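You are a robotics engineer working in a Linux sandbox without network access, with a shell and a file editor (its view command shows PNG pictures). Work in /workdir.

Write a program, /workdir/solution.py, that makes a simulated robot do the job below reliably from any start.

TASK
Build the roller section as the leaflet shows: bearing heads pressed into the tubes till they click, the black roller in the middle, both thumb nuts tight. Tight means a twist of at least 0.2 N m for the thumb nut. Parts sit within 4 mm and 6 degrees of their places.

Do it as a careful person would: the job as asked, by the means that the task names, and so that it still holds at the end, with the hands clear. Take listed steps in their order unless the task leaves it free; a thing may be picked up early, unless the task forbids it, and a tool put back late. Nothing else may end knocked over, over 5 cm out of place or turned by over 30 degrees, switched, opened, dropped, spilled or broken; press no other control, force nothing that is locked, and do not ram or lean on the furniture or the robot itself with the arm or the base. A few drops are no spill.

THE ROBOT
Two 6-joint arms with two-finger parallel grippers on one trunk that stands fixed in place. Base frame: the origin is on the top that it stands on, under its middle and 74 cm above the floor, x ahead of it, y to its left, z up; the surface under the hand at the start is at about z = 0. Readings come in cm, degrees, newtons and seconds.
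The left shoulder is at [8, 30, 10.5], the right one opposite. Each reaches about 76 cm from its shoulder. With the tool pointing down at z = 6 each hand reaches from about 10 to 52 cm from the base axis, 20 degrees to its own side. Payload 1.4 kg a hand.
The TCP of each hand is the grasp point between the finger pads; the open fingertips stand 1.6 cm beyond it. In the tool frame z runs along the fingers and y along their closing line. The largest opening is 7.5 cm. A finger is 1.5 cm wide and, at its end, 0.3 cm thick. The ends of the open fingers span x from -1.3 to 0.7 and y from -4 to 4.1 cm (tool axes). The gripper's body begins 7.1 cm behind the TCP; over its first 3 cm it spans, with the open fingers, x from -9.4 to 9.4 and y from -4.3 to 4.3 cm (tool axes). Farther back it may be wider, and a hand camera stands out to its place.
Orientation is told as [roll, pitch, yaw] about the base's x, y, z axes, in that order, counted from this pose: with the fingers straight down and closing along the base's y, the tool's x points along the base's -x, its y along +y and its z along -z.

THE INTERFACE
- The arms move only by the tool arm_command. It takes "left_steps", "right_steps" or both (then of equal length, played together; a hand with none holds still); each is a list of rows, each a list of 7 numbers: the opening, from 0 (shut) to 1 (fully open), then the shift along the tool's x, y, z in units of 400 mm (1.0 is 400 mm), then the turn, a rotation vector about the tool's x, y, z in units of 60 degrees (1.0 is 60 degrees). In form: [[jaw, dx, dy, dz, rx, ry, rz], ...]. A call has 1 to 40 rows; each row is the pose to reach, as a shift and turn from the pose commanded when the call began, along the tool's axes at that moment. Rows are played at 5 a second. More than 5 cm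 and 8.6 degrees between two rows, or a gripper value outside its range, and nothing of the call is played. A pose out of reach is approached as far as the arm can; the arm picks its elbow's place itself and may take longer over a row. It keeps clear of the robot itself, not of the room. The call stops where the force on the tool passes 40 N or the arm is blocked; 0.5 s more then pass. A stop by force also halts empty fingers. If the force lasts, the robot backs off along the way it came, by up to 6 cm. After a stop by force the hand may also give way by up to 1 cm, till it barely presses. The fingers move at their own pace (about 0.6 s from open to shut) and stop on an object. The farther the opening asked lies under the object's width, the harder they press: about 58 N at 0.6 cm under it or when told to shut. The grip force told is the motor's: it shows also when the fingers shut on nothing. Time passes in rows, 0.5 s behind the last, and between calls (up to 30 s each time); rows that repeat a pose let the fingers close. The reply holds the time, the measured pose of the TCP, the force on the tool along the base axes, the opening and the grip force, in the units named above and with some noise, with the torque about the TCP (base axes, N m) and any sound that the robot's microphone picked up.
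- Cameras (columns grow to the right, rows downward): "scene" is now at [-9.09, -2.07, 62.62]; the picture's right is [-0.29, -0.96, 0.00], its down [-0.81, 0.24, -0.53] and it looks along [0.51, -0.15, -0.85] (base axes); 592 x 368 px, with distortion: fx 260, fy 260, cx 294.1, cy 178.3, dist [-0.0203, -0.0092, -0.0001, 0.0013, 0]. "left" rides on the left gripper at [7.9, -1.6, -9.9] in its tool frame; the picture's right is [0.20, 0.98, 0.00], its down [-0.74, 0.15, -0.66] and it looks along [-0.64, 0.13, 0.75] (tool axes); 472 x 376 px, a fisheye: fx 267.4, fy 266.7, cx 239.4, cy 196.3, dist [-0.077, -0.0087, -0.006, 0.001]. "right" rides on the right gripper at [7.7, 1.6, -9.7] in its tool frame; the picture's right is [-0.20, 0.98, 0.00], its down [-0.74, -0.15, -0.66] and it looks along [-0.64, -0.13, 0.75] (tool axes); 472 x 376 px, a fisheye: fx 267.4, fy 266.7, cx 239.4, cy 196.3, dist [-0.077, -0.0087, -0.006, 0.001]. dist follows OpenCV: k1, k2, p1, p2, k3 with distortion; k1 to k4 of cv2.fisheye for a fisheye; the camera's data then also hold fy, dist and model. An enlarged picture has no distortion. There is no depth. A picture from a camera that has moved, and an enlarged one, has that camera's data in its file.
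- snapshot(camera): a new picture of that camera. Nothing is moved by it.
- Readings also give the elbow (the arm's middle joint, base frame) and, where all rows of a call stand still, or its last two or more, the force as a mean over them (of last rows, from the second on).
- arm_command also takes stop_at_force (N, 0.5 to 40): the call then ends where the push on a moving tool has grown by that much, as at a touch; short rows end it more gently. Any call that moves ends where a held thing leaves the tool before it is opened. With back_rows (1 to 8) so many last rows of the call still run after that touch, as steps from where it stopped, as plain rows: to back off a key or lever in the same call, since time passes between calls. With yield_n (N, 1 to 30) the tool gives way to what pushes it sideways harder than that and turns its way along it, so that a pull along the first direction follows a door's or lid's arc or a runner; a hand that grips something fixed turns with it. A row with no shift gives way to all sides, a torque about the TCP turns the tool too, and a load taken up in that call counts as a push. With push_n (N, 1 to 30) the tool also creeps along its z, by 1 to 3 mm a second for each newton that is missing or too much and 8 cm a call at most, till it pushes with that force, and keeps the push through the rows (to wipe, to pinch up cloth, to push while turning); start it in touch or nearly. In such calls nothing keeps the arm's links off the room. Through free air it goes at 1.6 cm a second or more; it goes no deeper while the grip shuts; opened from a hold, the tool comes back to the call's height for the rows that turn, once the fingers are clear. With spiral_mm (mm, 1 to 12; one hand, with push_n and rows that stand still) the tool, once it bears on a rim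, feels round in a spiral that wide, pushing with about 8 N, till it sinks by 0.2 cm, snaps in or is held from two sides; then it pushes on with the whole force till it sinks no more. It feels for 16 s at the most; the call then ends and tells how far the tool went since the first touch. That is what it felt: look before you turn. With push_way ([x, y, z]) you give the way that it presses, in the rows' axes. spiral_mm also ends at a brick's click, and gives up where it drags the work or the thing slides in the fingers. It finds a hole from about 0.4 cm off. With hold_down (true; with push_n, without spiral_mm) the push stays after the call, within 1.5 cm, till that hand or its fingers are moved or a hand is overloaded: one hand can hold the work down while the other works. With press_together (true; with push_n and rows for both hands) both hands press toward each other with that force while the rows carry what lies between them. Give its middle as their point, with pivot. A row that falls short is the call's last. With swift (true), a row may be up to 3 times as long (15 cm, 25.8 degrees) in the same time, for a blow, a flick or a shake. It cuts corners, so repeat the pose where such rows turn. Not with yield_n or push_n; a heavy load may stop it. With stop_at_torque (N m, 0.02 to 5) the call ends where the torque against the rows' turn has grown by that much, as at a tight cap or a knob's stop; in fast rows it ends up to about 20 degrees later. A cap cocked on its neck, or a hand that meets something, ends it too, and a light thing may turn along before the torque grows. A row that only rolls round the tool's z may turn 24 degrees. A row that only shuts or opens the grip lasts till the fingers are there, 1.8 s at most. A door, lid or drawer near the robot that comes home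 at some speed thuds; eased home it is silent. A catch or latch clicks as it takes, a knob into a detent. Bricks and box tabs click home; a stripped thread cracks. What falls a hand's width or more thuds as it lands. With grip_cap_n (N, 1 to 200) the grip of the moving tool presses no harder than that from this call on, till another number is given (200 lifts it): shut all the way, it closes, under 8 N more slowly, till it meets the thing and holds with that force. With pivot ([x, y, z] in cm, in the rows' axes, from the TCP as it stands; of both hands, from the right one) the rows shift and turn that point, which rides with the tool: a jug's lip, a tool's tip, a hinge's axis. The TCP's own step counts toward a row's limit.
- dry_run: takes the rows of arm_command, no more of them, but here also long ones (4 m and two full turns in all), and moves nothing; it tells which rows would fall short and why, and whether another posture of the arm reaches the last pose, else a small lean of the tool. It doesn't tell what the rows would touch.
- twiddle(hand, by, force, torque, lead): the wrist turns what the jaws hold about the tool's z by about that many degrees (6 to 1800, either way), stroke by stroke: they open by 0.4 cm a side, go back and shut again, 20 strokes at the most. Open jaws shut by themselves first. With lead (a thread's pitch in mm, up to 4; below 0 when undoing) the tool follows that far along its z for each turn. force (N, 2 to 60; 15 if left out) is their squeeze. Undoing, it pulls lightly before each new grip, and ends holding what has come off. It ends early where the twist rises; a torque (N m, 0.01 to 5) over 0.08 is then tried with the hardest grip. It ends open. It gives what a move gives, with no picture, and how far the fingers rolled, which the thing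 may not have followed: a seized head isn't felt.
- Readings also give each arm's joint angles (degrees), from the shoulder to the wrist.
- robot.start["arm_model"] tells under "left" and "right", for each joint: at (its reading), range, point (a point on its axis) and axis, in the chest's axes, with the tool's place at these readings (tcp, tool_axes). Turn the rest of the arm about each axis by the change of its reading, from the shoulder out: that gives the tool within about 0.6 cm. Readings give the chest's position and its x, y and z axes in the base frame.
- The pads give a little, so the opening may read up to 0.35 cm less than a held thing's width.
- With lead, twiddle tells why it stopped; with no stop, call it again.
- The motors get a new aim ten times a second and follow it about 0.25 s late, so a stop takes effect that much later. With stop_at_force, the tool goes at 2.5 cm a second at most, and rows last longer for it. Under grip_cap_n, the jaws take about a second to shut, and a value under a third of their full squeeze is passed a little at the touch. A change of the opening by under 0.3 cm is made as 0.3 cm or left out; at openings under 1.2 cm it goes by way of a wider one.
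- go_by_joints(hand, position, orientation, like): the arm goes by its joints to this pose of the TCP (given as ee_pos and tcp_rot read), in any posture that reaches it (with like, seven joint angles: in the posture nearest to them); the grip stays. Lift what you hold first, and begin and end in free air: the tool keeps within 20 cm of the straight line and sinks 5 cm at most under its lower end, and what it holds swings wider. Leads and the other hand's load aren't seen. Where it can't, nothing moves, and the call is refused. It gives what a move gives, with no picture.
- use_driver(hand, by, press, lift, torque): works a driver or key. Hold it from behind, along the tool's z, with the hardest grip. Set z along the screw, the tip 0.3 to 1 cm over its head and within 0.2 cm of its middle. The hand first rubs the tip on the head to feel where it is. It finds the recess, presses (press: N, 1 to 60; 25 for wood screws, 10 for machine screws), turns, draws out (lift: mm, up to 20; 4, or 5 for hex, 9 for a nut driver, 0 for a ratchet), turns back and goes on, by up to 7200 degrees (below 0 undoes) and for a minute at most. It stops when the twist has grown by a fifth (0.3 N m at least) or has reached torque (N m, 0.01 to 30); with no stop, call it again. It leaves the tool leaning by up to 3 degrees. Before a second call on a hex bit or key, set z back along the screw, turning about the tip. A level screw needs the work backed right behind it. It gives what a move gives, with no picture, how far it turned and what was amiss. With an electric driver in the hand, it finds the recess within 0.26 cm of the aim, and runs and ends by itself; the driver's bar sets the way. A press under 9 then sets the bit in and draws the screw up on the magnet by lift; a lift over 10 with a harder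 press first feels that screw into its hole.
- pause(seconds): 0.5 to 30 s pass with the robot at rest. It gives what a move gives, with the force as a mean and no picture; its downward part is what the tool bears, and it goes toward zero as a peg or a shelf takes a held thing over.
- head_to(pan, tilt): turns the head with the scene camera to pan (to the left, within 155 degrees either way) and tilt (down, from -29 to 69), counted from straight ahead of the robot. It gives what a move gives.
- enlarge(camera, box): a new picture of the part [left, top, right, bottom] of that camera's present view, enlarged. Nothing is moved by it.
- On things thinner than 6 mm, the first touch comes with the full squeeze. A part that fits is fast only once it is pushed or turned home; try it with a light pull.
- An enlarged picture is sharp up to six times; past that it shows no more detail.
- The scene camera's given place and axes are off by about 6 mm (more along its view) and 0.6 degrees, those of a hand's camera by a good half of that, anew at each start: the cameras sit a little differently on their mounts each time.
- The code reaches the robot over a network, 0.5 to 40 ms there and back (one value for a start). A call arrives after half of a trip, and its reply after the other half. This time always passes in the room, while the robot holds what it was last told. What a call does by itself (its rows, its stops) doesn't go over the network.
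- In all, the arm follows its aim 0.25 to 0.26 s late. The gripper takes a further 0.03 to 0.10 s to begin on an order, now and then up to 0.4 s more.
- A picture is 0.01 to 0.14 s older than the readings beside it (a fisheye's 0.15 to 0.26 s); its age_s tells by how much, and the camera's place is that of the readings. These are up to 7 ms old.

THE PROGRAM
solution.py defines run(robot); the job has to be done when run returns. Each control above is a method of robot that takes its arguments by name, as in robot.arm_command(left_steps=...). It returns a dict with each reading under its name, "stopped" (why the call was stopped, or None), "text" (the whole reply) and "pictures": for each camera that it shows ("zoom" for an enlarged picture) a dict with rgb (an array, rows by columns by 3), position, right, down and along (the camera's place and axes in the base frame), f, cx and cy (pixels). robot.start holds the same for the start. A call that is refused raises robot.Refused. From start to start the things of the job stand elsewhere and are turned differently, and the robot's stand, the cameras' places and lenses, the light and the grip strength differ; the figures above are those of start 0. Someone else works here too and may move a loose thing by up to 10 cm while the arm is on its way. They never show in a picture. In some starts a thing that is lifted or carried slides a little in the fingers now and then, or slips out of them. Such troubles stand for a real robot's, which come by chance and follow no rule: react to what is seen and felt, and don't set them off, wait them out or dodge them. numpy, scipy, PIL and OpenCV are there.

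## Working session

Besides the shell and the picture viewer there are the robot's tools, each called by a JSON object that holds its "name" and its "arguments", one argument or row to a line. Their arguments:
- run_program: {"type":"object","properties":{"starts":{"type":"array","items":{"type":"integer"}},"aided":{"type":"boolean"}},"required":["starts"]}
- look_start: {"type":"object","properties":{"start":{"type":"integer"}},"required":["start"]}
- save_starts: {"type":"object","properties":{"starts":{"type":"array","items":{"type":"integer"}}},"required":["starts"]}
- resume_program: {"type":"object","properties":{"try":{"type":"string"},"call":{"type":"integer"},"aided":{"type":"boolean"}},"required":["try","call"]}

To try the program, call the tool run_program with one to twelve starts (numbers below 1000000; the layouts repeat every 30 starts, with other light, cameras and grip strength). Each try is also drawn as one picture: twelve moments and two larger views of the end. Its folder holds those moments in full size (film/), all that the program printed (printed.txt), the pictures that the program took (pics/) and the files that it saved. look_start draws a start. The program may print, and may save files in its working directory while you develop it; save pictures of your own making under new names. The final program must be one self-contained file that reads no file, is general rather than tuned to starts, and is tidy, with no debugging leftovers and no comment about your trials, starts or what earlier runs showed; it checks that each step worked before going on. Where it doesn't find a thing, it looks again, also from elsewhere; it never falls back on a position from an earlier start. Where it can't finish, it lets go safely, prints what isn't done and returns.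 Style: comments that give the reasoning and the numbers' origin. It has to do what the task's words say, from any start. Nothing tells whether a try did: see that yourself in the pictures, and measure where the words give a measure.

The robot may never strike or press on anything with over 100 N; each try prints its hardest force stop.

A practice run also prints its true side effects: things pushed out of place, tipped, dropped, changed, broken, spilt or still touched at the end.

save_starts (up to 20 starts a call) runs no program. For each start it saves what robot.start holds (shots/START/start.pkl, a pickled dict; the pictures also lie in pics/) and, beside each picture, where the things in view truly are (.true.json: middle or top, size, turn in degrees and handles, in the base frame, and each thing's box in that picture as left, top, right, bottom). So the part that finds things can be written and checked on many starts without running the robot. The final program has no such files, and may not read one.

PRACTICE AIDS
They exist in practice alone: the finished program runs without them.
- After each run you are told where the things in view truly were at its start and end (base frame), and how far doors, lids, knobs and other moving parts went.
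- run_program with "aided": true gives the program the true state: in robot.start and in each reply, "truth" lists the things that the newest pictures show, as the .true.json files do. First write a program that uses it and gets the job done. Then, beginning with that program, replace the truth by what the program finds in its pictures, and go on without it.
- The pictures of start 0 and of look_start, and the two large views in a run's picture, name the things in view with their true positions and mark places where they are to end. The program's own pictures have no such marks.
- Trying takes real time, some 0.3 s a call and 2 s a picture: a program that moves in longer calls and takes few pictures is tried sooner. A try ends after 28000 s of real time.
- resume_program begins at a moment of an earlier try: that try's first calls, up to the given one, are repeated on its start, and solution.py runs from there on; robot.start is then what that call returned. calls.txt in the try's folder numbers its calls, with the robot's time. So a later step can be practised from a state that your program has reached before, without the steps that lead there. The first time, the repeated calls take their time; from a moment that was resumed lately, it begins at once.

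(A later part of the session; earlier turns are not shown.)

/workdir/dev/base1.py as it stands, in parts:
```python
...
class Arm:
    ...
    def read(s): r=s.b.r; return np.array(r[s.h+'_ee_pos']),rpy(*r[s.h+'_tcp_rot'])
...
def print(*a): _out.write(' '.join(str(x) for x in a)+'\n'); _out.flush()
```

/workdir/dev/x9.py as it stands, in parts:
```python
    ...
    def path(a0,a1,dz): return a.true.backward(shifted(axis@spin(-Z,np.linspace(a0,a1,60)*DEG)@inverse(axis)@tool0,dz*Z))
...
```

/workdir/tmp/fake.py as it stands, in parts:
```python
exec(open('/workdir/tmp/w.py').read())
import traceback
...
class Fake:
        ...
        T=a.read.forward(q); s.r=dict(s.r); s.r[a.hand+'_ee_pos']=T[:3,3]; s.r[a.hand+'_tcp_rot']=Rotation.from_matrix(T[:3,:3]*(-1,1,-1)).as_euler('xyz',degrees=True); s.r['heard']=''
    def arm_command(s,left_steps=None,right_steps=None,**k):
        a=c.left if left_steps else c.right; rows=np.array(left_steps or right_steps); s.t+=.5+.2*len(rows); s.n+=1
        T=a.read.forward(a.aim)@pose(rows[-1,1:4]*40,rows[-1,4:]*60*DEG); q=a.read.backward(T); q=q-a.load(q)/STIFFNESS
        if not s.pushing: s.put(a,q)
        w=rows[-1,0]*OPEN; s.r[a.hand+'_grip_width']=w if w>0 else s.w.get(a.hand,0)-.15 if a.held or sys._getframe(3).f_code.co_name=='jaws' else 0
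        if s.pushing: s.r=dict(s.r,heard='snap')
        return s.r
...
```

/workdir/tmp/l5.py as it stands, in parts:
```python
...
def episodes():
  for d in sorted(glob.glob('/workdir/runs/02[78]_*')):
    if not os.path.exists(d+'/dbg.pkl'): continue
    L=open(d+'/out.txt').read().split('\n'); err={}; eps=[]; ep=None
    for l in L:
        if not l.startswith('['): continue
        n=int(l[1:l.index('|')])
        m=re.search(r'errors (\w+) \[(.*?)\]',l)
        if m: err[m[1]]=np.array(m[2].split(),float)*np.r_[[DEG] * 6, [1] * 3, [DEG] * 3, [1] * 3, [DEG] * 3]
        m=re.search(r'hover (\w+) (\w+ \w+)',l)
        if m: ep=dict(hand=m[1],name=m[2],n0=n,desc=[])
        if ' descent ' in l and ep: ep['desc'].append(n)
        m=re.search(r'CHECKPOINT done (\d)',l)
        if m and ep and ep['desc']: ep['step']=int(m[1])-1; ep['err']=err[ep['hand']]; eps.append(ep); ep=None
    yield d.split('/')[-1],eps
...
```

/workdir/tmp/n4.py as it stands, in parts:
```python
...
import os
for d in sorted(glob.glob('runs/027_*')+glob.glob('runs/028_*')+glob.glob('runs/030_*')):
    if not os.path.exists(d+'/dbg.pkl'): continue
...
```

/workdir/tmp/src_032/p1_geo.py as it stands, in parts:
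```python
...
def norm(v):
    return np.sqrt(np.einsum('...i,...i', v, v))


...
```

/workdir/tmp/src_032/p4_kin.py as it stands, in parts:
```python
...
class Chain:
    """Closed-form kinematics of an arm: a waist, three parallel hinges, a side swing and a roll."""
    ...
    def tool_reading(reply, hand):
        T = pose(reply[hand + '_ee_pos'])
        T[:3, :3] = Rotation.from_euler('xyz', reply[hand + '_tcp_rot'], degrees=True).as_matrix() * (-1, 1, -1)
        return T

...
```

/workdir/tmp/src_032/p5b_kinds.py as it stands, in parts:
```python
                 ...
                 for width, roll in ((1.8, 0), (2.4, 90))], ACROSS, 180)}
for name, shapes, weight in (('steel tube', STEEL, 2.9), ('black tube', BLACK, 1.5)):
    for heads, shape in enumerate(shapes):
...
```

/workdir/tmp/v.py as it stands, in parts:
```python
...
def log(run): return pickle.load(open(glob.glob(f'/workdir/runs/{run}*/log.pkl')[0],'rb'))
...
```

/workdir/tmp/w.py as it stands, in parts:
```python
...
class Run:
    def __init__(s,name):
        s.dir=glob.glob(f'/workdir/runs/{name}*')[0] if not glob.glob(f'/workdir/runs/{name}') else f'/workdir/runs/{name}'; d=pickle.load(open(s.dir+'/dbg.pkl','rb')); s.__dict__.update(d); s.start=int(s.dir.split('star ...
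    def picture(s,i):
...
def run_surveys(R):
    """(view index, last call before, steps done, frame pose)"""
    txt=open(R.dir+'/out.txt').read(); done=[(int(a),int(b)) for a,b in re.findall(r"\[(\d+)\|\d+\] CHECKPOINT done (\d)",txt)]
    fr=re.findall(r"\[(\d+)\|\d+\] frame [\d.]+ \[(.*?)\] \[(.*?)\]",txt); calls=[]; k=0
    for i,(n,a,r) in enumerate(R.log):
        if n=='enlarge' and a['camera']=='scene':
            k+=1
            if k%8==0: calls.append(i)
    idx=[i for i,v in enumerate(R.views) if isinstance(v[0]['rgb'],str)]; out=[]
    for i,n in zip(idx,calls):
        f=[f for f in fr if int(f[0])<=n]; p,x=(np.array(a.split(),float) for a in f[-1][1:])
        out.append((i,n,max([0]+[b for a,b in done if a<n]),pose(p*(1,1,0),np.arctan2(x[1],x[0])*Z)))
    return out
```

View /workdir/runs/032_start42/film.png

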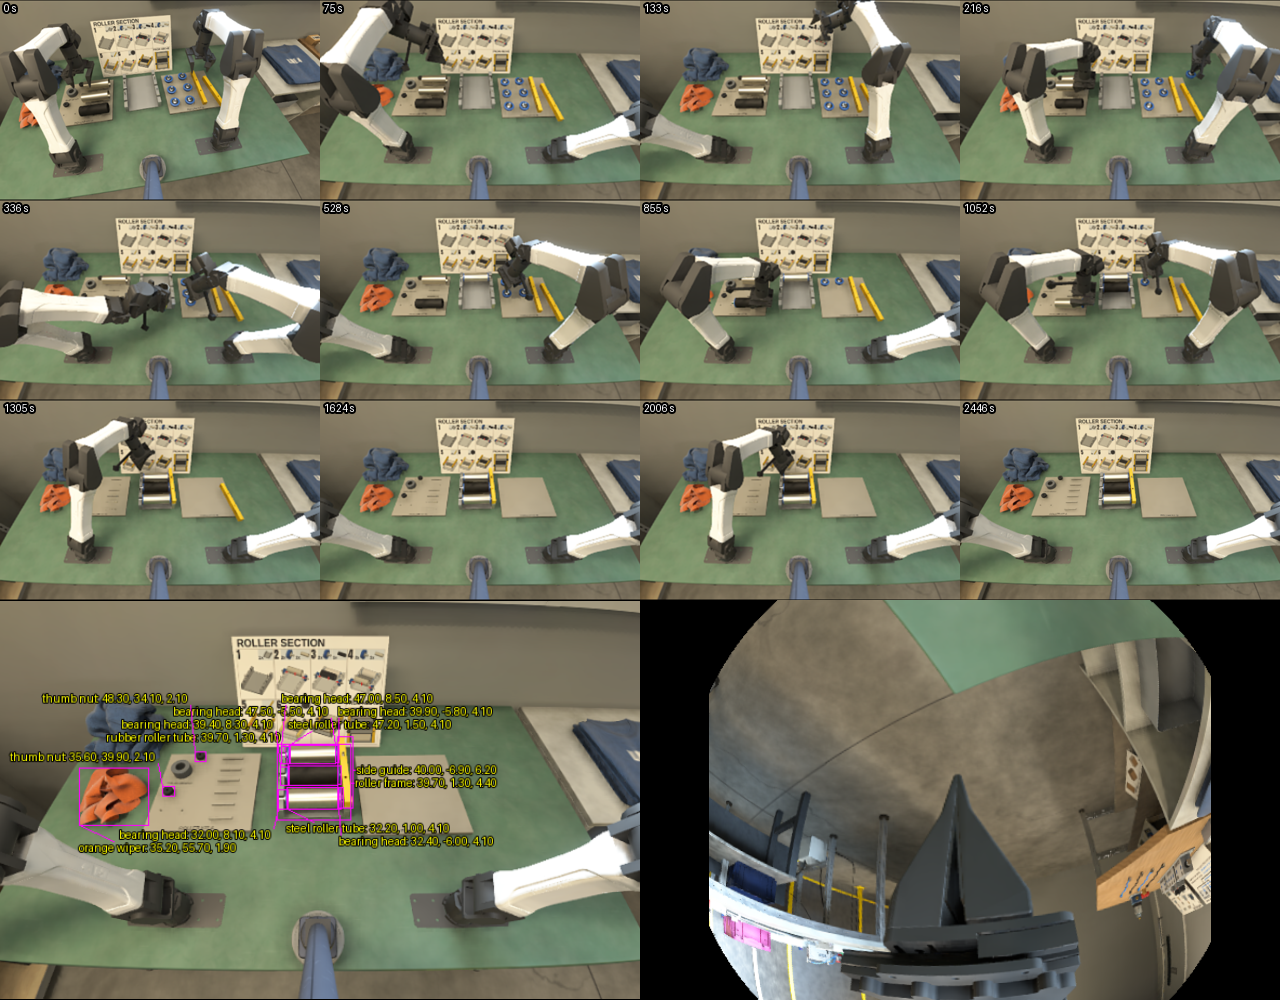

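```bash
cd /workdir; cat > tmp/n8.py <<'EOF'
exec(open('/workdir/tmp/w.py').read())
import os
for d in sorted(glob.glob('runs/028_*')+glob.glob('runs/030_*')+glob.glob('runs/03[2-9]_*')):
    if not os.path.exists(d+'/dbg.pkl'): continue
    R=Run(d[5:]); txt=open(d+'/out.txt').read()
    for i,(n,a,r) in enumerate(R.log):
        if 'left the tool' in str(r.get('stopped')):
            h='left' if 'left_steps' in a else 'right'; T=Chain.tool_reading(r,h); j=i-1
            while h+'_ee_pos' not in R.log[j][2]: j-=1
            what=[m for m in re.findall(r"\[(\d+)\|\d+\] (?:pick|hover|hand over) "+h+r" (\w+ \w+)",txt) if int(m[0])<=i][-1][1]
            k=i+1
            while k<len(R.log)-1 and R.log[k][1].get('camera')!='scene': k+=1
            key={'black tube':'rubber','steel tube':'steel'}.get(what,what)
            now={tuple(t['centre']) for q in range(k,min(k+8,len(R.log))) for t in R.log[q][2].get('truth') or [] if key in t['name']}
            was={tuple(t['centre']) for q in range(0,i) for t in R.log[q][2].get('truth') or [] if key in t['name'] and (q>i-120)}
            new=[c for c in now if all(norm(np.subtract(c,w))>.5 for w in was)]
            print(d[5:],i,h,what,'from',R.log[j][2][h+'_ee_pos'],'at',T[:3,3],'z',T[:3,2],r['stopped'][11:17],'of',len(a[h+'_steps']),'->',new,r.get('heard'))
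EOF
python tmp/n8.py
```

```text
028_start10 92 left steel tube from [-4.22, 65.29, 13.82] at [34.31 25.07  8.82] z [-0.02 -0.17 -0.98] row 17 of 18 -> [] None
028_start10 310 left black tube from [19.25, -7.33, 10.8] at [29.22  9.84 12.34] z [ 0.34 -0.52 -0.79] row 25 of 40 -> [(26.8, 9.1, 2.5)] None
028_start11 279 right bearing head from [28.63, -31.6, 10.16] at [ 27.97 -21.03  14.94] z [ 0.34  0.14 -0.93] row 6  of 15 -> [(29.8, -26.1, 3.1)] None
028_start15 625 right side guide from [41.39, -45.71, 7.57] at [ 35.73 -23.62  11.38] z [ 0.14  0.07 -0.99] row 9  of 12 -> [(36.7, -30.3, 2.4)] None
028_start16 286 right bearing head from [45.67, -23.43, 5.54] at [ 45.63 -23.55   9.38] z [ 0.49  0.16 -0.85] row 10 of 11 -> [] None
028_start16 488 left steel tube from [37.54, 22.33, 7.27] at [43.66 17.2  14.3 ] z [ 0.49 -0.2  -0.85] row 9  of 37 -> [(42.8, 18.0, 3.8)] None
028_start3 315 right bearing head from [28.96, -21.47, 9.82] at [ 24.91 -13.33  18.06] z [ 0.33  0.37 -0.87] row 8  of 16 -> [(24.4, -23.5, 2.8), (35.4, 35.3, 8.5), (17.5, -21.6, 2.6)] None
028_start3 391 left black tube from [34.41, 19.61, 3.76] at [34.71 19.82  8.3 ] z [ 0.02 -0.16 -0.99] row 12 of 12 -> [] None
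028_start3 639 left steel tube from [41.97, 22.6, 7.67] at [43.21 22.87 12.07] z [ 0.24 -0.18 -0.95] row 5  of 40 -> [(42.1, 21.6, 3.7)] None
028_start4 263 left black tube from [29.42, 18.95, 7.54] at [30.55  0.35 18.61] z [ 0.52 -0.55 -0.66] row 21 of 40 -> [(25.8, -8.7, 3.2)] None
028_start6 300 right bearing head from [43.63, -4.21, 24.7] at [ 48.04 -37.17  22.24] z [ 0.47 -0.1  -0.88] row 15 of 19 -> [(35.6, 35.2, 8.5), (49.1, -37.6, 1.9)] thud
028_start6 601 right bearing head from [32.63, -25.87, 10.39] at [ 32.53 -18.18  22.22] z [ 0.47  0.3  -0.83] row 9  of 23 -> [(36.1, 34.9, 9.1), (33.0, -22.6, 3.1), (36.2, 34.9, 9.1)] thud
028_start6 726 right bearing head from [24.91, -33.95, 10.18] at [ 24.95 -33.99  14.05] z [ 0.33 -0.19 -0.92] row 7  of 8 -> [] None
030_start30 133 left steel tube from [24.24, -8.09, 9.95] at [33.26 -3.44 23.22] z [ 0.63 -0.77 -0.1 ] row 7  of 40 -> [(20.1, -16.0, 2.5)] thud
030_start30 154 right bearing head from [47.97, -34.11, 5.87] at [ 48.01 -34.18   9.5 ] z [ 0.42 -0.04 -0.91] row 11 of 13 -> [] None
030_start30 310 right bearing head from [48.0, -34.09, 10.24] at [ 42.45 -20.17  14.85] z [ 0.38  0.14 -0.91] row 7  of 18 -> [(46.1, -26.4, 3.1)] None
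030_start36 464 right bearing head from [24.93, -33.74, 10.11] at [ 29.27 -21.75  18.57] z [ 0.37  0.02 -0.93] row 12 of 30 -> [(29.1, -25.1, 3.1)] thud
030_start36 535 right bearing head from [19.3, -22.06, 5.79] at [ 19.44 -22.18   9.89] z [ 0.39 -0.32 -0.86] row 10 of 10 -> [(20.1, -22.7, 3.1)] None
030_start36 710 right side guide from [39.0, -52.92, 6.5] at [ 38.97 -52.92   6.55] z [ 0.03 -0.11 -0.99] row 1  of 29 -> [] None
030_start40 282 left black tube from [26.55, 17.72, 7.79] at [33.98 10.76 13.4 ] z [ 0.47 -0.21 -0.86] row 10 of 35 -> [(30.5, 13.1, 3.7)] None
030_start41 210 left steel tube from [38.18, 15.03, 7.93] at [32.62  1.22 19.65] z [ 0.04 -0.33 -0.94] row 9  of 16 -> [(34.7, 6.9, 6.0)] None
032_start35 728 right side guide from [33.68, -40.68, 3.28] at [ 34.06 -40.63   7.45] z [ 0.31  0.01 -0.95] row 12 of 13 -> [] None
032_start37 935 left thumb nut from [30.69, 25.65, 7.39] at [30.95  3.21 12.02] z [ 0.23 -0.26 -0.94] row 9  of 12 -> [(35.0, 8.2, 2.6)] None
032_start37 991 left thumb nut from [27.87, -1.97, 21.31] at [45.5  28.49 13.93] z [ 0.54 -0.03 -0.84] row 17 of 22 -> [(41.3, 22.6, 2.1)] thud
032_start38 144 left steel tube from [33.37, 10.43, 7.77] at [30.75  7.51 11.92] z [ 0.04 -0.27 -0.96] row 5  of 20 -> [] None
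032_start42 310 left black tube from [29.09, 21.01, 7.22] at [29.67 17.28 10.38] z [ 0.09 -0.07 -0.99] row 5  of 29 -> [(30.1, 22.8, 3.7)] None
032_start42 336 left black tube from [30.07, 25.75, 8.15] at [21.89 -4.5  26.26] z [-0.02 -1.   -0.09] row 36 of 40 -> [(22.8, -1.8, 6.5)] thud
032_start42 408 right bearing head from [37.11, -24.02, 5.36] at [ 37.16 -24.13   9.53] z [ 0.49  0.13 -0.86] row 11 of 11 -> [] None
032_start42 772 right side guide from [28.08, -37.78, 7.97] at [ 31.14 -38.54  28.26] z [ 0.57  0.05 -0.82] row 8  of 28 -> [(17.8, -49.8, -73.1)] thud, thud
032_start43 100 left steel tube from [32.17, 18.62, 7.28] at [26.98 -6.73 29.98] z [ 0.57 -0.78 -0.25] row 29 of 40 -> [(9.8, -17.2, 2.5)] None
032_start43 205 left steel tube from [33.03, 14.6, 7.74] at [33.28  7.19 11.08] z [ 0.42 -0.09 -0.9 ] row 7  of 28 -> [(32.6, 11.4, 3.7)] None
032_start45 265 right bearing head from [49.21, -30.0, 5.21] at [ 49.28 -29.87   9.3 ] z [ 0.33  0.04 -0.94] row 11 of 11 -> [] None
032_start45 366 right bearing head from [40.08, -31.37, 9.42] at [ 37.55 -17.52  14.52] z [ 0.45  0.17 -0.88] row 6  of 17 -> [(40.3, -22.9, 1.9), (36.1, 35.0, 9.5)] None
032_start49 616 left steel tube from [30.01, 11.11, 3.11] at [30.43 10.78  7.98] z [-0.06 -0.32 -0.95] row 11 of 13 -> [] None
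```

```bash
cd /workdir && wc -l src/*.py && cat mk.sh && ls dev tmp | head -120
```

```text
    23 src/p0_head.py
    82 src/p1_geo.py
   208 src/p2_shapes.py
   240 src/p3_vision.py
   108 src/p4_kin.py
   153 src/p5_find.py
    62 src/p5b_kinds.py
   351 src/p6_arm.py
   327 src/p7_cell.py
   362 src/p8_hands.py
   392 src/p9_job.py
  2308 total
#!/bin/bash
# mk.sh main.py [checkpoint.pkl] : development build
cd /workdir; cat src/p[0-9]*.py "$1" > solution.py
if [ -n "$2" ]; then python -c "
import base64,zlib,sys; print('RESUME=',base64.b64encode(zlib.compress(open('$2','rb').read())))" >> solution.py; fi
cat dev/dbg.py >> solution.py; python -m py_compile solution.py; wc -l solution.py
dev:
base0.py
base1.py
cam.py
dbg.py
e1.py
e2.py
e3.py
e4.py
e5.py
e6.py
kin.py
x0.py
x1.py
x10.py
x11.py
x2.py
x3.py
x4.py
x5.py
x6.py
x7.py
x8.py
x9.py

tmp:
a.txt
a1.py
a2.py
a3.py
a4.py
a5.py
a6.py
a7.py
b.txt
b1.py
b2.py
b3.py
b4.py
b5.py
b6.py
b7.py
b8.py
c1.py
cal0.py
d1.py
d2.py
d3.py
d4.py
d5.py
d6.py
d7.py
d8.py
d9.py
e1.py
e2.py
e3.py
e4.py
e5.py
e_a.py
e_b.py
e_c.py
e_d.py
e_e.py
e_f.py
ed1.py
ed2.py
ed3.py
f1.py
f2.py
f3.py
fa.txt
fake.py
fb.txt
fits.py
fv.pkl
g1.py
g2.py
g3.py
g4.py
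h1.py
h2.py
h3.py
i1.py
i2.py
i3.py
i4.py
i5.py
i6.py
i7.py
i8.py
inv0.pkl
inv13.pkl
inv14.pkl
inv17.pkl
inv18.pkl
inv2.pkl
inv8.pkl
j1.py
k1.py
k2.py
k3.py
k4.py
k5.py
k6.py
k7.py
k8.py
k9.py
l1.py
l2.py
l3.py
l4.py
l5.pkl
l5.py
l5.txt
l6.py
l7.py
lib.py
m.png
m1.py
```

```bash
cd /workdir && cat src/p0*.py src/p1*.py src/p6_arm.py
```

```text
"""Build the roller section with two arms.

Lengths are in cm, angles in radians, forces in N. A pose is a 4 x 4 matrix in the base frame.
"""
import copy
from contextlib import suppress

import cv2
import numpy as np
from scipy.optimize import least_squares
from scipy.sparse.csgraph import dijkstra
from scipy.spatial.distance import cdist
from scipy.spatial.transform import Rotation

DEG = np.pi / 180
X, Y, Z = np.eye(3)
RANDOM = np.random.default_rng(0)


class Setback(Exception):
    """A step did not go as planned; it is tried anew from what is seen then."""


# ---------------------------------------------------------------- poses

def pose(place=(0, 0, 0), turn=(0, 0, 0)):
    """Poses from places and rotation vectors; both may be arrays of them."""
    place, turn = np.broadcast_arrays(np.asarray(place, float), np.asarray(turn, float))
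    out = np.zeros(place.shape[:-1] + (4, 4))
    out[..., :3, :3] = Rotation.from_rotvec(turn.reshape(-1, 3).copy()).as_matrix().reshape(turn.shape + (3,))
    out[..., :3, 3] = place
    out[..., 3, 3] = 1
    return out


def spin(axis, angles):
    return pose(turn=np.multiply.outer(angles, axis))


def inverse(T):
    return np.linalg.inv(T)


def carry(T, points):
    """Points (n x 3) given in the frame T, in the outer frame; T may be an array of poses."""
    return points @ np.swapaxes(T[..., :3, :3], -1, -2) + T[..., None, :3, 3]


def rotvec(R):
    return Rotation.from_matrix(R.reshape(-1, 3, 3)).as_rotvec().reshape(R.shape[:-2] + (3,))


def nudged(T, step):
    """T shifted by step[:3] and turned about its own origin by step[3:], in the outer axes."""
    out = pose(turn=step[..., 3:]) @ T
    out[..., :3, 3] = T[..., :3, 3] + step[..., :3]
    return out


def gap(T, base):
    """The step that nudges base to T."""
    turn = rotvec(T[..., :3, :3] @ np.swapaxes(base[..., :3, :3], -1, -2))
    return np.concatenate([T[..., :3, 3] - base[..., :3, 3], turn], -1)


def shifted(T, by):
    return pose(by) @ T


def norm(v):
    return np.sqrt(np.einsum('...i,...i', v, v))


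def unit(v):
    return v / (norm(v)[..., None] + 1e-12)


def angle(a, b):
    return np.arccos(np.clip(np.sum(unit(a) * unit(b), -1), -1, 1))


def pointed(T, direction):
    """T turned the shortest way so that its z axis lies along direction."""
    axis = np.cross(T[:3, 2], direction) + 1e-9 * T[:3, 0]
    return nudged(T, np.r_[0, 0, 0, unit(axis) * angle(T[:3, 2], direction)])


def nearest_turn(T, like):
    """T turned about its own z axis so that it is most like another pose."""
    return shifted(pointed(like, T[:3, 2]), T[:3, 3] - like[:3, 3])


def spread(shift, degrees, axes=None):
    """Covariance of a pose from its standard deviations, along the axes of the pose `axes` if given."""
    cov = np.diag(np.r_[np.broadcast_to(shift, 3), np.broadcast_to(degrees, 3) * DEG] ** 2)
    both = np.kron(np.eye(2), np.eye(3) if axes is None else axes[:3, :3])
    return both @ cov @ both.T


def slopes(function, at, step=1e-4):
    """Jacobian by differences; the derivatives run along the last axis."""
    base = function(at)
    return np.stack([(function(at + step * e) - base) / step for e in np.eye(len(at))], -1)


# ---------------------------------------------------------------- driving an arm

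# Each joint acts as a spring toward its aim; the force readings give the stiffness (N m per radian).
STIFFNESS = np.array([80, 80, 80, 10, 10, 10])
# How far a joint comes to rest behind its aim, unloaded and per N m that it bears, and how much that scatters.
FRICTION, LOAD_FRICTION = np.array([[.35, .1, .45, .45, .55, .6], [0, .27, .12, .5, .7, 0]]) * DEG
SCATTER = .13 * DEG
# How far a link trails its motor, and how far it sags per N m.
PLAY, SAG = np.array([[.17, .03, .01, .04, .06, .06], [0, .08, 0, .45, .55, 0]]) * DEG
HAND_WEIGHT, HAND_MIDDLE = 10, (-4.4, 0, -10)
# What is unknown about an arm, as standard deviations: the joints' zeros, the foot's place and tilt, and the
# camera's place and turn on its mount.
ARM_DOUBT = np.r_[np.array([.7, .7, .6, 3.5, 2, 3.5]) * DEG, 1.4, .6, .5, np.array([.3, 1.1, .01]) * DEG,
                  .35, .35, .7, np.full(3, .3 * DEG)]
BERTH = 4.5     # the robot's own guard keeps about this much farther from its feet and long links than they reach
JOINT_SETS = (np.arange(64)[:, None] >> np.arange(6)) % 2


class Cloud:
    """Balls as an obstacle."""

    def __init__(self, balls):
        self.balls = balls

    def bounds(self):
        return (self.balls[:, :3] - self.balls[:, 3:]).min(0), (self.balls[:, :3] + self.balls[:, 3:]).max(0)

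    def distance(self, points):
        parts = np.array_split(points, 1 + len(points) // 5000)     # to spare memory
        return np.concatenate([(cdist(part, self.balls[:, :3]) - self.balls[:, 3]).min(1) for part in parts])


class Limb(Cloud):
    """A part of the other arm."""


class Arm:
    """One arm, driven by its true joint angles: its errors, friction and load are allowed for here."""

    def __init__(self, cell, hand):
        self.cell, self.hand = cell, hand
        self.side = 1 if hand == 'left' else -1
        self.read = Chain(cell.reply, hand)
        self.lens = Lens(cell.reply['pictures'][hand])
        self.set_errors(0 * ARM_DOUBT)
        self.motors = self.aim = self.read.backward(Chain.tool_reading(cell.reply, hand))
        self.aim_sure = False
        self.way = np.zeros(6)          # the side of its play on which each motor stands, -1 to 1
        self.trim = np.zeros(6)         # the part of the load that is not accounted for, as an angle
        self.opening = OPEN
        self.calibrated = False
        self.shunned = []               # postures that it has failed to get to or to grasp in
        self.busy = False               # holding something for the other hand to work on
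        self.held, self.held_width, self.grip = None, 0, np.eye(4)

    def set_errors(self, errors):
        self.errors, self.true = errors, copy.copy(self.read)
        self.true.foot = nudged(self.read.foot, errors[6:12])
        self.true.mount = self.read.mount @ pose(errors[12:15], errors[15:])
        self.true.limits = self.read.limits + errors[:6, None]

    def sense(self):
        motors = self.read.backward(Chain.tool_reading(self.cell.reply, self.hand))
        self.motors, self.way = motors, np.clip(self.way + (motors - self.motors) / PLAY, -1, 1)
        if self.held:
            self.held.T = self.tool() @ self.grip

    def load(self, q):
        """Joint torques that bear what the hand holds."""
        if self.held is None:
            return 0 * q
        return self.true.torques(q, carry(self.grip, self.held.shape.middle[None])[0], self.held.kind.weight * Z)

    def burden(self, q):
        """Joint torques that bear the hand with its load; the robot itself allows for the hand alone."""
        return self.true.torques(q, HAND_MIDDLE, HAND_WEIGHT * Z) + self.load(q)

    def bend(self, q, way):
        """True joint angles less read ones."""
        return self.errors[:6] - way * PLAY - SAG * self.burden(q)

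    def q(self):
        return self.motors + self.bend(self.motors + self.errors[:6], self.way)

    def tool(self):
        return self.true.forward(self.q())

    def camera(self):
        return self.tool() @ self.true.mount

    def width(self):
        return self.cell.reply[self.hand + '_grip_width']

    def has_lost(self):
        return self.width() < self.held_width - .5

    def balls(self):
        return self.true.balls(self.q(), self.width())

    def limbs(self, q, width):
        """The arm as the other one has to see it: the fingers, the palm, the wrist, and the long links."""
        parts = np.split(self.true.balls(q, width), np.cumsum([2 * len(FINGER), len(PALM) + len(self.true.stalk), 4]))
        return [Limb(part) for part in parts[:3]] + [Limb(parts[3] + (0, 0, 0, BERTH))]

    def dislike(self, q):
        """A cost of postures near the shunned ones, so that the next plan differs."""
        return sum((8 * np.exp(-(norm((q - bad) * (1, 1, 1, 1, 1, .5)) / .6) ** 2) for bad in self.shunned), 0 * q[..., 0])

    def friction(self, q):
        return FRICTION + LOAD_FRICTION * np.abs(self.burden(q))

    def aims(self, path, force, point=0 * Z):
        """The aims under which the arm follows a finely sampled path, and the joints' ways along it.

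        On the way, a point of the tool frame is to exert a force.
        """
        ways = [self.way]
        for step in np.diff(path, axis=0):
            ways.append(np.clip(ways[-1] + step / (.06 * DEG), -1, 1))
        ways = np.array(ways)
        pull = ways * self.friction(path) + self.trim + (self.load(path) + self.true.torques(path, point, force)) / STIFFNESS
        return path - self.bend(path, ways) + pull, ways

    def within_limits(self, aims):
        return np.clip(aims, *(self.read.limits + (.3 * DEG, -.3 * DEG)).T)

    def command(self, aims, swift=False):
        """Play one row for each aim; returns why the arm stopped early, if it did."""
        aims = self.within_limits(aims)
        for part in np.split(aims, range(40, len(aims), 40)):
            steps = inverse(self.read.forward(self.aim)) @ self.read.forward(part)
            rows = np.c_[np.full(len(part), self.opening / OPEN), steps[:, :3, 3] / 40, rotvec(steps[:, :3, :3]) / (60 * DEG)]
            reply = self.cell.call('arm_command', swift=swift, **{self.hand + '_steps': rows.tolist()})
            self.aim = part[-1]
            stop = reply['stopped'] or ('fell short' if 'as far as the arm can' in reply['text'] else None)
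            if stop:
                self.cell.recover_aims()
                self.shunned += [self.aim + self.errors[:6]] * (stop == 'fell short')
                return stop
        return None

    def recover_aim(self, reply):
        """Estimate the aim from readings at rest: the force read is the joints' pull toward their aims."""
        force = reply.get(self.hand + '_mean force', reply[self.hand + '_contact_force'])
        pull = self.read.torques(self.motors, 0 * Z, np.array(force), np.array(reply[self.hand + '_moment']))
        self.aim, self.aim_sure = self.motors - pull / STIFFNESS, False

    def renew_aim(self):
        """Make the aim exactly known again, by the one call that takes an absolute pose. Only in free air."""
        aim = self.within_limits(self.aim)
        T = self.read.forward(aim)
        like = np.insert((aim * self.read.signs + STRETCHED) / DEG, 2, 0)
        turn = Rotation.from_matrix(T[:3, :3] * (-1, 1, -1)).as_euler('xyz', degrees=True)
        try:
            self.cell.call('go_by_joints', hand=self.hand, position=T[:3, 3].tolist(), orientation=turn.tolist(),
                           like=like.tolist())
            self.aim, self.aim_sure = aim, True
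        except Setback:
            pass        # the estimate serves till the next chance

    def drive(self, aims, pace=1.):
        """Go through aims, easing in and out; pace 1 is 4.5 cm or 8 degrees a row."""
        aims = refined(np.vstack([self.aim, aims]))
        steps = gap(*(self.read.forward(part) for part in (aims[1:], aims[:-1])))
        effort = np.r_[0, np.cumsum(np.maximum(norm(steps[:, :3]) / 4.5, norm(steps[:, 3:]) / (8 * DEG)) + 1e-9)]
        count = int(np.ceil(effort[-1] / pace + 1.3))
        speeds = np.minimum(np.minimum(np.arange(1, count + 1) * .5, np.arange(count, 0, -1) * .37), 1)
        marks = np.r_[np.cumsum(speeds) / speeds.sum(), 1] * effort[-1]
        stop = self.command(np.stack([np.interp(marks, effort, column) for column in aims.T], 1), swift=pace > 1)
        if stop:
            raise Setback(f'the {self.hand} arm stopped: {stop}')

    def follow(self, path, pace=1., force=0 * Z):
        """Go through true joint angles."""
        aims, ways = self.aims(refined(path), force)
        self.drive(aims, pace)
        self.way = np.where(np.abs(path - path[-1]).max(0) > 2 * DEG, ways[-1], self.way)
        self.sense()

    def line(self, goals):
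        """True joint angles along straight lines through one or more tool poses."""
        stops, legs = [self.tool(), *goals.reshape(-1, 4, 4)], []
        for start, goal in zip(stops, stops[1:]):
            step = gap(goal, start)
            count = int(max(norm(step[:3]) / .5, norm(step[3:]) / (2 * DEG))) + 2
            legs.append(nudged(start, np.outer(np.linspace(0, 1, count), step)))
        return self.true.backward(np.vstack(legs))

    def slide(self, goals, pace=.3):
        path = self.line(goals)
        if self.true.slack(path).min() < -DEG:
            raise Setback(f'the {self.hand} arm does not reach')
        self.follow(path, pace)

    def draw_off(self, by, pace=.2):
        """Shift the hand straight, as far of the way as the arm reaches."""
        path = self.line(shifted(self.tool(), by))
        path = path[np.logical_and.accumulate(self.true.slack(path) > -DEG)]
        if len(path) > 1:
            self.follow(path, pace)

    def settle(self, goal, points=np.zeros((1, 3)), within=.07, tries=6, upright=.4):
        """Bring some points of the tool frame to where the goal has them; returns the miss in cm.

        Each joint that moves adds its scatter, so as few as serve are moved. The others' aims are put in the
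        middle of their friction, where they stay still. Height counts by the factor `upright`.
        """
        def miss(q):
            T = self.true.forward(q)
            apart = (carry(goal, points) - carry(T, points)) * (1, 1, upright) / np.sqrt(len(points))
            return np.r_[apart.ravel(), 3.5 * gap(goal, T)[3:]]

        urge = np.zeros(6)
        for attempt in range(tries + 1):
            q, before = self.q(), self.motors
            error = miss(q)
            note('   settle', norm(error), gap(goal, self.tool())[:3])
            if norm(error) < within or attempt == tries or not norm(error) < 4:
                return norm(error)
            effects = -slopes(miss, q) * JOINT_SETS[1:, None]
            steps = np.linalg.solve(np.swapaxes(effects, 1, 2) @ effects + np.eye(6), (error @ effects)[..., None])
            left = ((error - (effects @ steps)[..., 0]) ** 2).sum(1) + .6 * SCATTER ** 2 * (effects ** 2).sum((1, 2))
            step = steps[left.argmin(), :, 0]
            way = np.sign(step)
            urge = np.where(urge * way > 0, urge, 0)
            step += np.abs(way) * (way - self.way) * PLAY
            pull = way * self.friction(q) + self.load(q) / STIFFNESS
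            aim = before + step + pull + self.trim + urge - way * SCATTER
            stop = self.command(np.array([aim, aim]))
            if stop:
                raise Setback(f'the {self.hand} arm stopped: {stop}')
            moved = way * (self.motors - before) > .08 * DEG
            self.trim += moved * .4 * (aim - self.motors - pull - self.trim)
            urge = np.where(moved, urge / 2, urge + way * .17 * DEG)

    def jaws(self, opening):
        self.opening = float(np.clip(opening, 0, OPEN))
        self.command(np.array([self.aim] * 2))

    def relax(self):
        """Stop pushing, so that the hand stays where it is when its fingers open."""
        self.trim = 0 * self.trim
        with suppress(Setback):     # after a stop it no longer pushes either
            self.drive(self.motors[None], .5)

    def push(self, force, point=0 * Z):
        """Aim so that a point of the tool frame exerts a force where it is; returns why the arm stopped, if it did."""
        aim = self.aims(self.q()[None], force, point)[0][0]
        return self.command(self.aim + np.outer((.35, .7, 1, 1), aim - self.aim))

    def room(self, q, obstacles, width=None, held=None, grip=None, far=3., top=True):
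        """For each posture, the least distance from the arm and what it carries to the obstacles and the top."""
        if not len(q):
            return np.zeros(0)
        balls = self.true.balls(q, self.width() if width is None else width)[:, :-3]    # the shoulder stays put
        fingers, hand = 2 * len(FINGER), len(self.true.hand_balls(0))
        balls[:, fingers:, 3] += .4         # all but the fingers is known less well
        links = slice(hand + 4, balls.shape[1])
        if held is not None:
            skin = carry(self.true.forward(q) @ grip, held.skin[::1 + len(held.skin) // 150])
            balls = np.hstack([balls, np.dstack([skin, np.full(skin.shape[:2], .1)])])
        room = np.full(len(q), float(far))
        if top:
            some = balls[:, np.r_[:fingers:3, fingers:hand, links.stop:balls.shape[1]:3]]
            local = carry(inverse(self.true.frames(q)[1]), some[..., :3])
            to_upper_arm = norm(local - np.clip(local, -3, 22) * Z) - some[..., 3] - BERTH - 1
            room = np.min([room, (balls[..., 2] - balls[..., 3]).min(1), to_upper_arm.min(1)], 0)
        for obstacle in obstacles:
            low, high = obstacle.bounds()
            radii = balls[..., 3].copy()
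            radii[:, links] += BERTH * isinstance(obstacle, Limb)
            reach = radii[..., None] + far
            rows, columns = np.nonzero(((balls[..., :3] > low - reach) & (balls[..., :3] < high + reach)).all(-1))
            if len(rows):
                np.minimum.at(room, rows, obstacle.distance(balls[rows, columns, :3]) - radii[rows, columns])
        return room

    def route(self, goal, margin=2.):
        """A path to a posture that keeps a margin, or near its ends as much as they leave.

        Random postures are joined into a road map; only the legs of the shortest way are tested.
        """
        obstacles = self.cell.obstacles(self)
        load = (self.held.shape, self.grip) if self.held else (None, None)

        def room(q):
            return self.room(q, obstacles, None, *load, far=margin + .1)

        nodes = ends = np.array([self.q(), goal])
        tools, allowed = self.true.forward(ends), room(ends) - .25

        def clear(q):
            away = norm(self.true.forward(q)[:, None, :3, 3] - tools[:, :3, 3])
            return room(q) > np.minimum((allowed + .07 * margin * np.maximum(away - 1, 0)).min(1), margin)

        def passable(a, b):
            fine = refined(nodes[[a, b]], 1.5 * DEG)
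            return all(clear(part).all() for part in (fine[3::6], fine) if len(part))

        # The plain detour is to rise from both ends and swing the waist at that height.
        risen = self.true.backward(shifted(tools, np.outer((3, 7, 12, 20), Z)[:, None]))
        swung = np.dstack([risen[:, ::-1, :1], risen[..., 1:]])
        tested = {}
        for scatter in (0, .1, .2, .3, .45, .6, .8, 1.1):
            # Random ones lift the hand more often than not: the shoulder and elbow turn back.
            noise = RANDOM.normal(size=(40, 6)) * (.4, .4, .4, .7, .6, .6) + (0, -.4, -.3, 0, 0, 0)
            vias = ends[0] + RANDOM.beta(.3, .3, (40, 1)) * (ends[1] - ends[0]) + scatter * noise
            vias = vias if scatter else np.vstack([*risen, *swung])
            vias = np.clip(vias[np.isfinite(vias).all(1)], *(self.true.limits + (5 * DEG, -5 * DEG)).T)
            nodes = np.vstack([nodes, vias[clear(vias)]])
            costs = cdist(nodes, nodes) + .05
            for leg, free in tested.items():
                costs[leg] = costs[leg[::-1]] = costs[leg] if free else np.inf
            for _ in range(80):
                before, stops = dijkstra(costs, indices=1, return_predecessors=True)[1], [0]
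                while before[stops[-1]] >= 0:
                    stops.append(before[stops[-1]])
                if stops[-1] != 1:
                    break
                for leg in zip(stops, stops[1:]):
                    if leg not in tested:
                        tested[leg] = passable(*leg)
                    if not tested[leg]:
                        costs[leg] = costs[leg[::-1]] = np.inf
                        break
                else:
                    return nodes[stops]
        if margin < 1:
            self.shunned.append(goal)
            raise Setback(f'no free way for the {self.hand} arm')
        return self.route(goal, .6 * margin)

    def travel(self, goal, margin=2.):
        if not self.aim_sure:
            self.renew_aim()
        self.trim = 0 * self.trim
        self.follow(self.route(goal, margin), .7 if self.held else 1.)

    def park(self):
        """Swing out sideways, clear of the scene camera's view; a loaded hand stays over the top."""
        goal = np.array([(10 if self.held else 105) * self.side, 15, -5, 62, 0, 0]) * DEG
        if norm(self.q() - goal) > 10 * DEG:
            self.travel(goal, 3.)


def refined(path, step=.5 * DEG):
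    """A path through joint angles with further points, so that no joint moves more than a step between two."""
    legs = [np.linspace(a, b, int(np.abs(b - a).max() / step) + 2)[1:] for a, b in zip(path, path[1:])]
    return np.vstack([path[:1], *legs])
```

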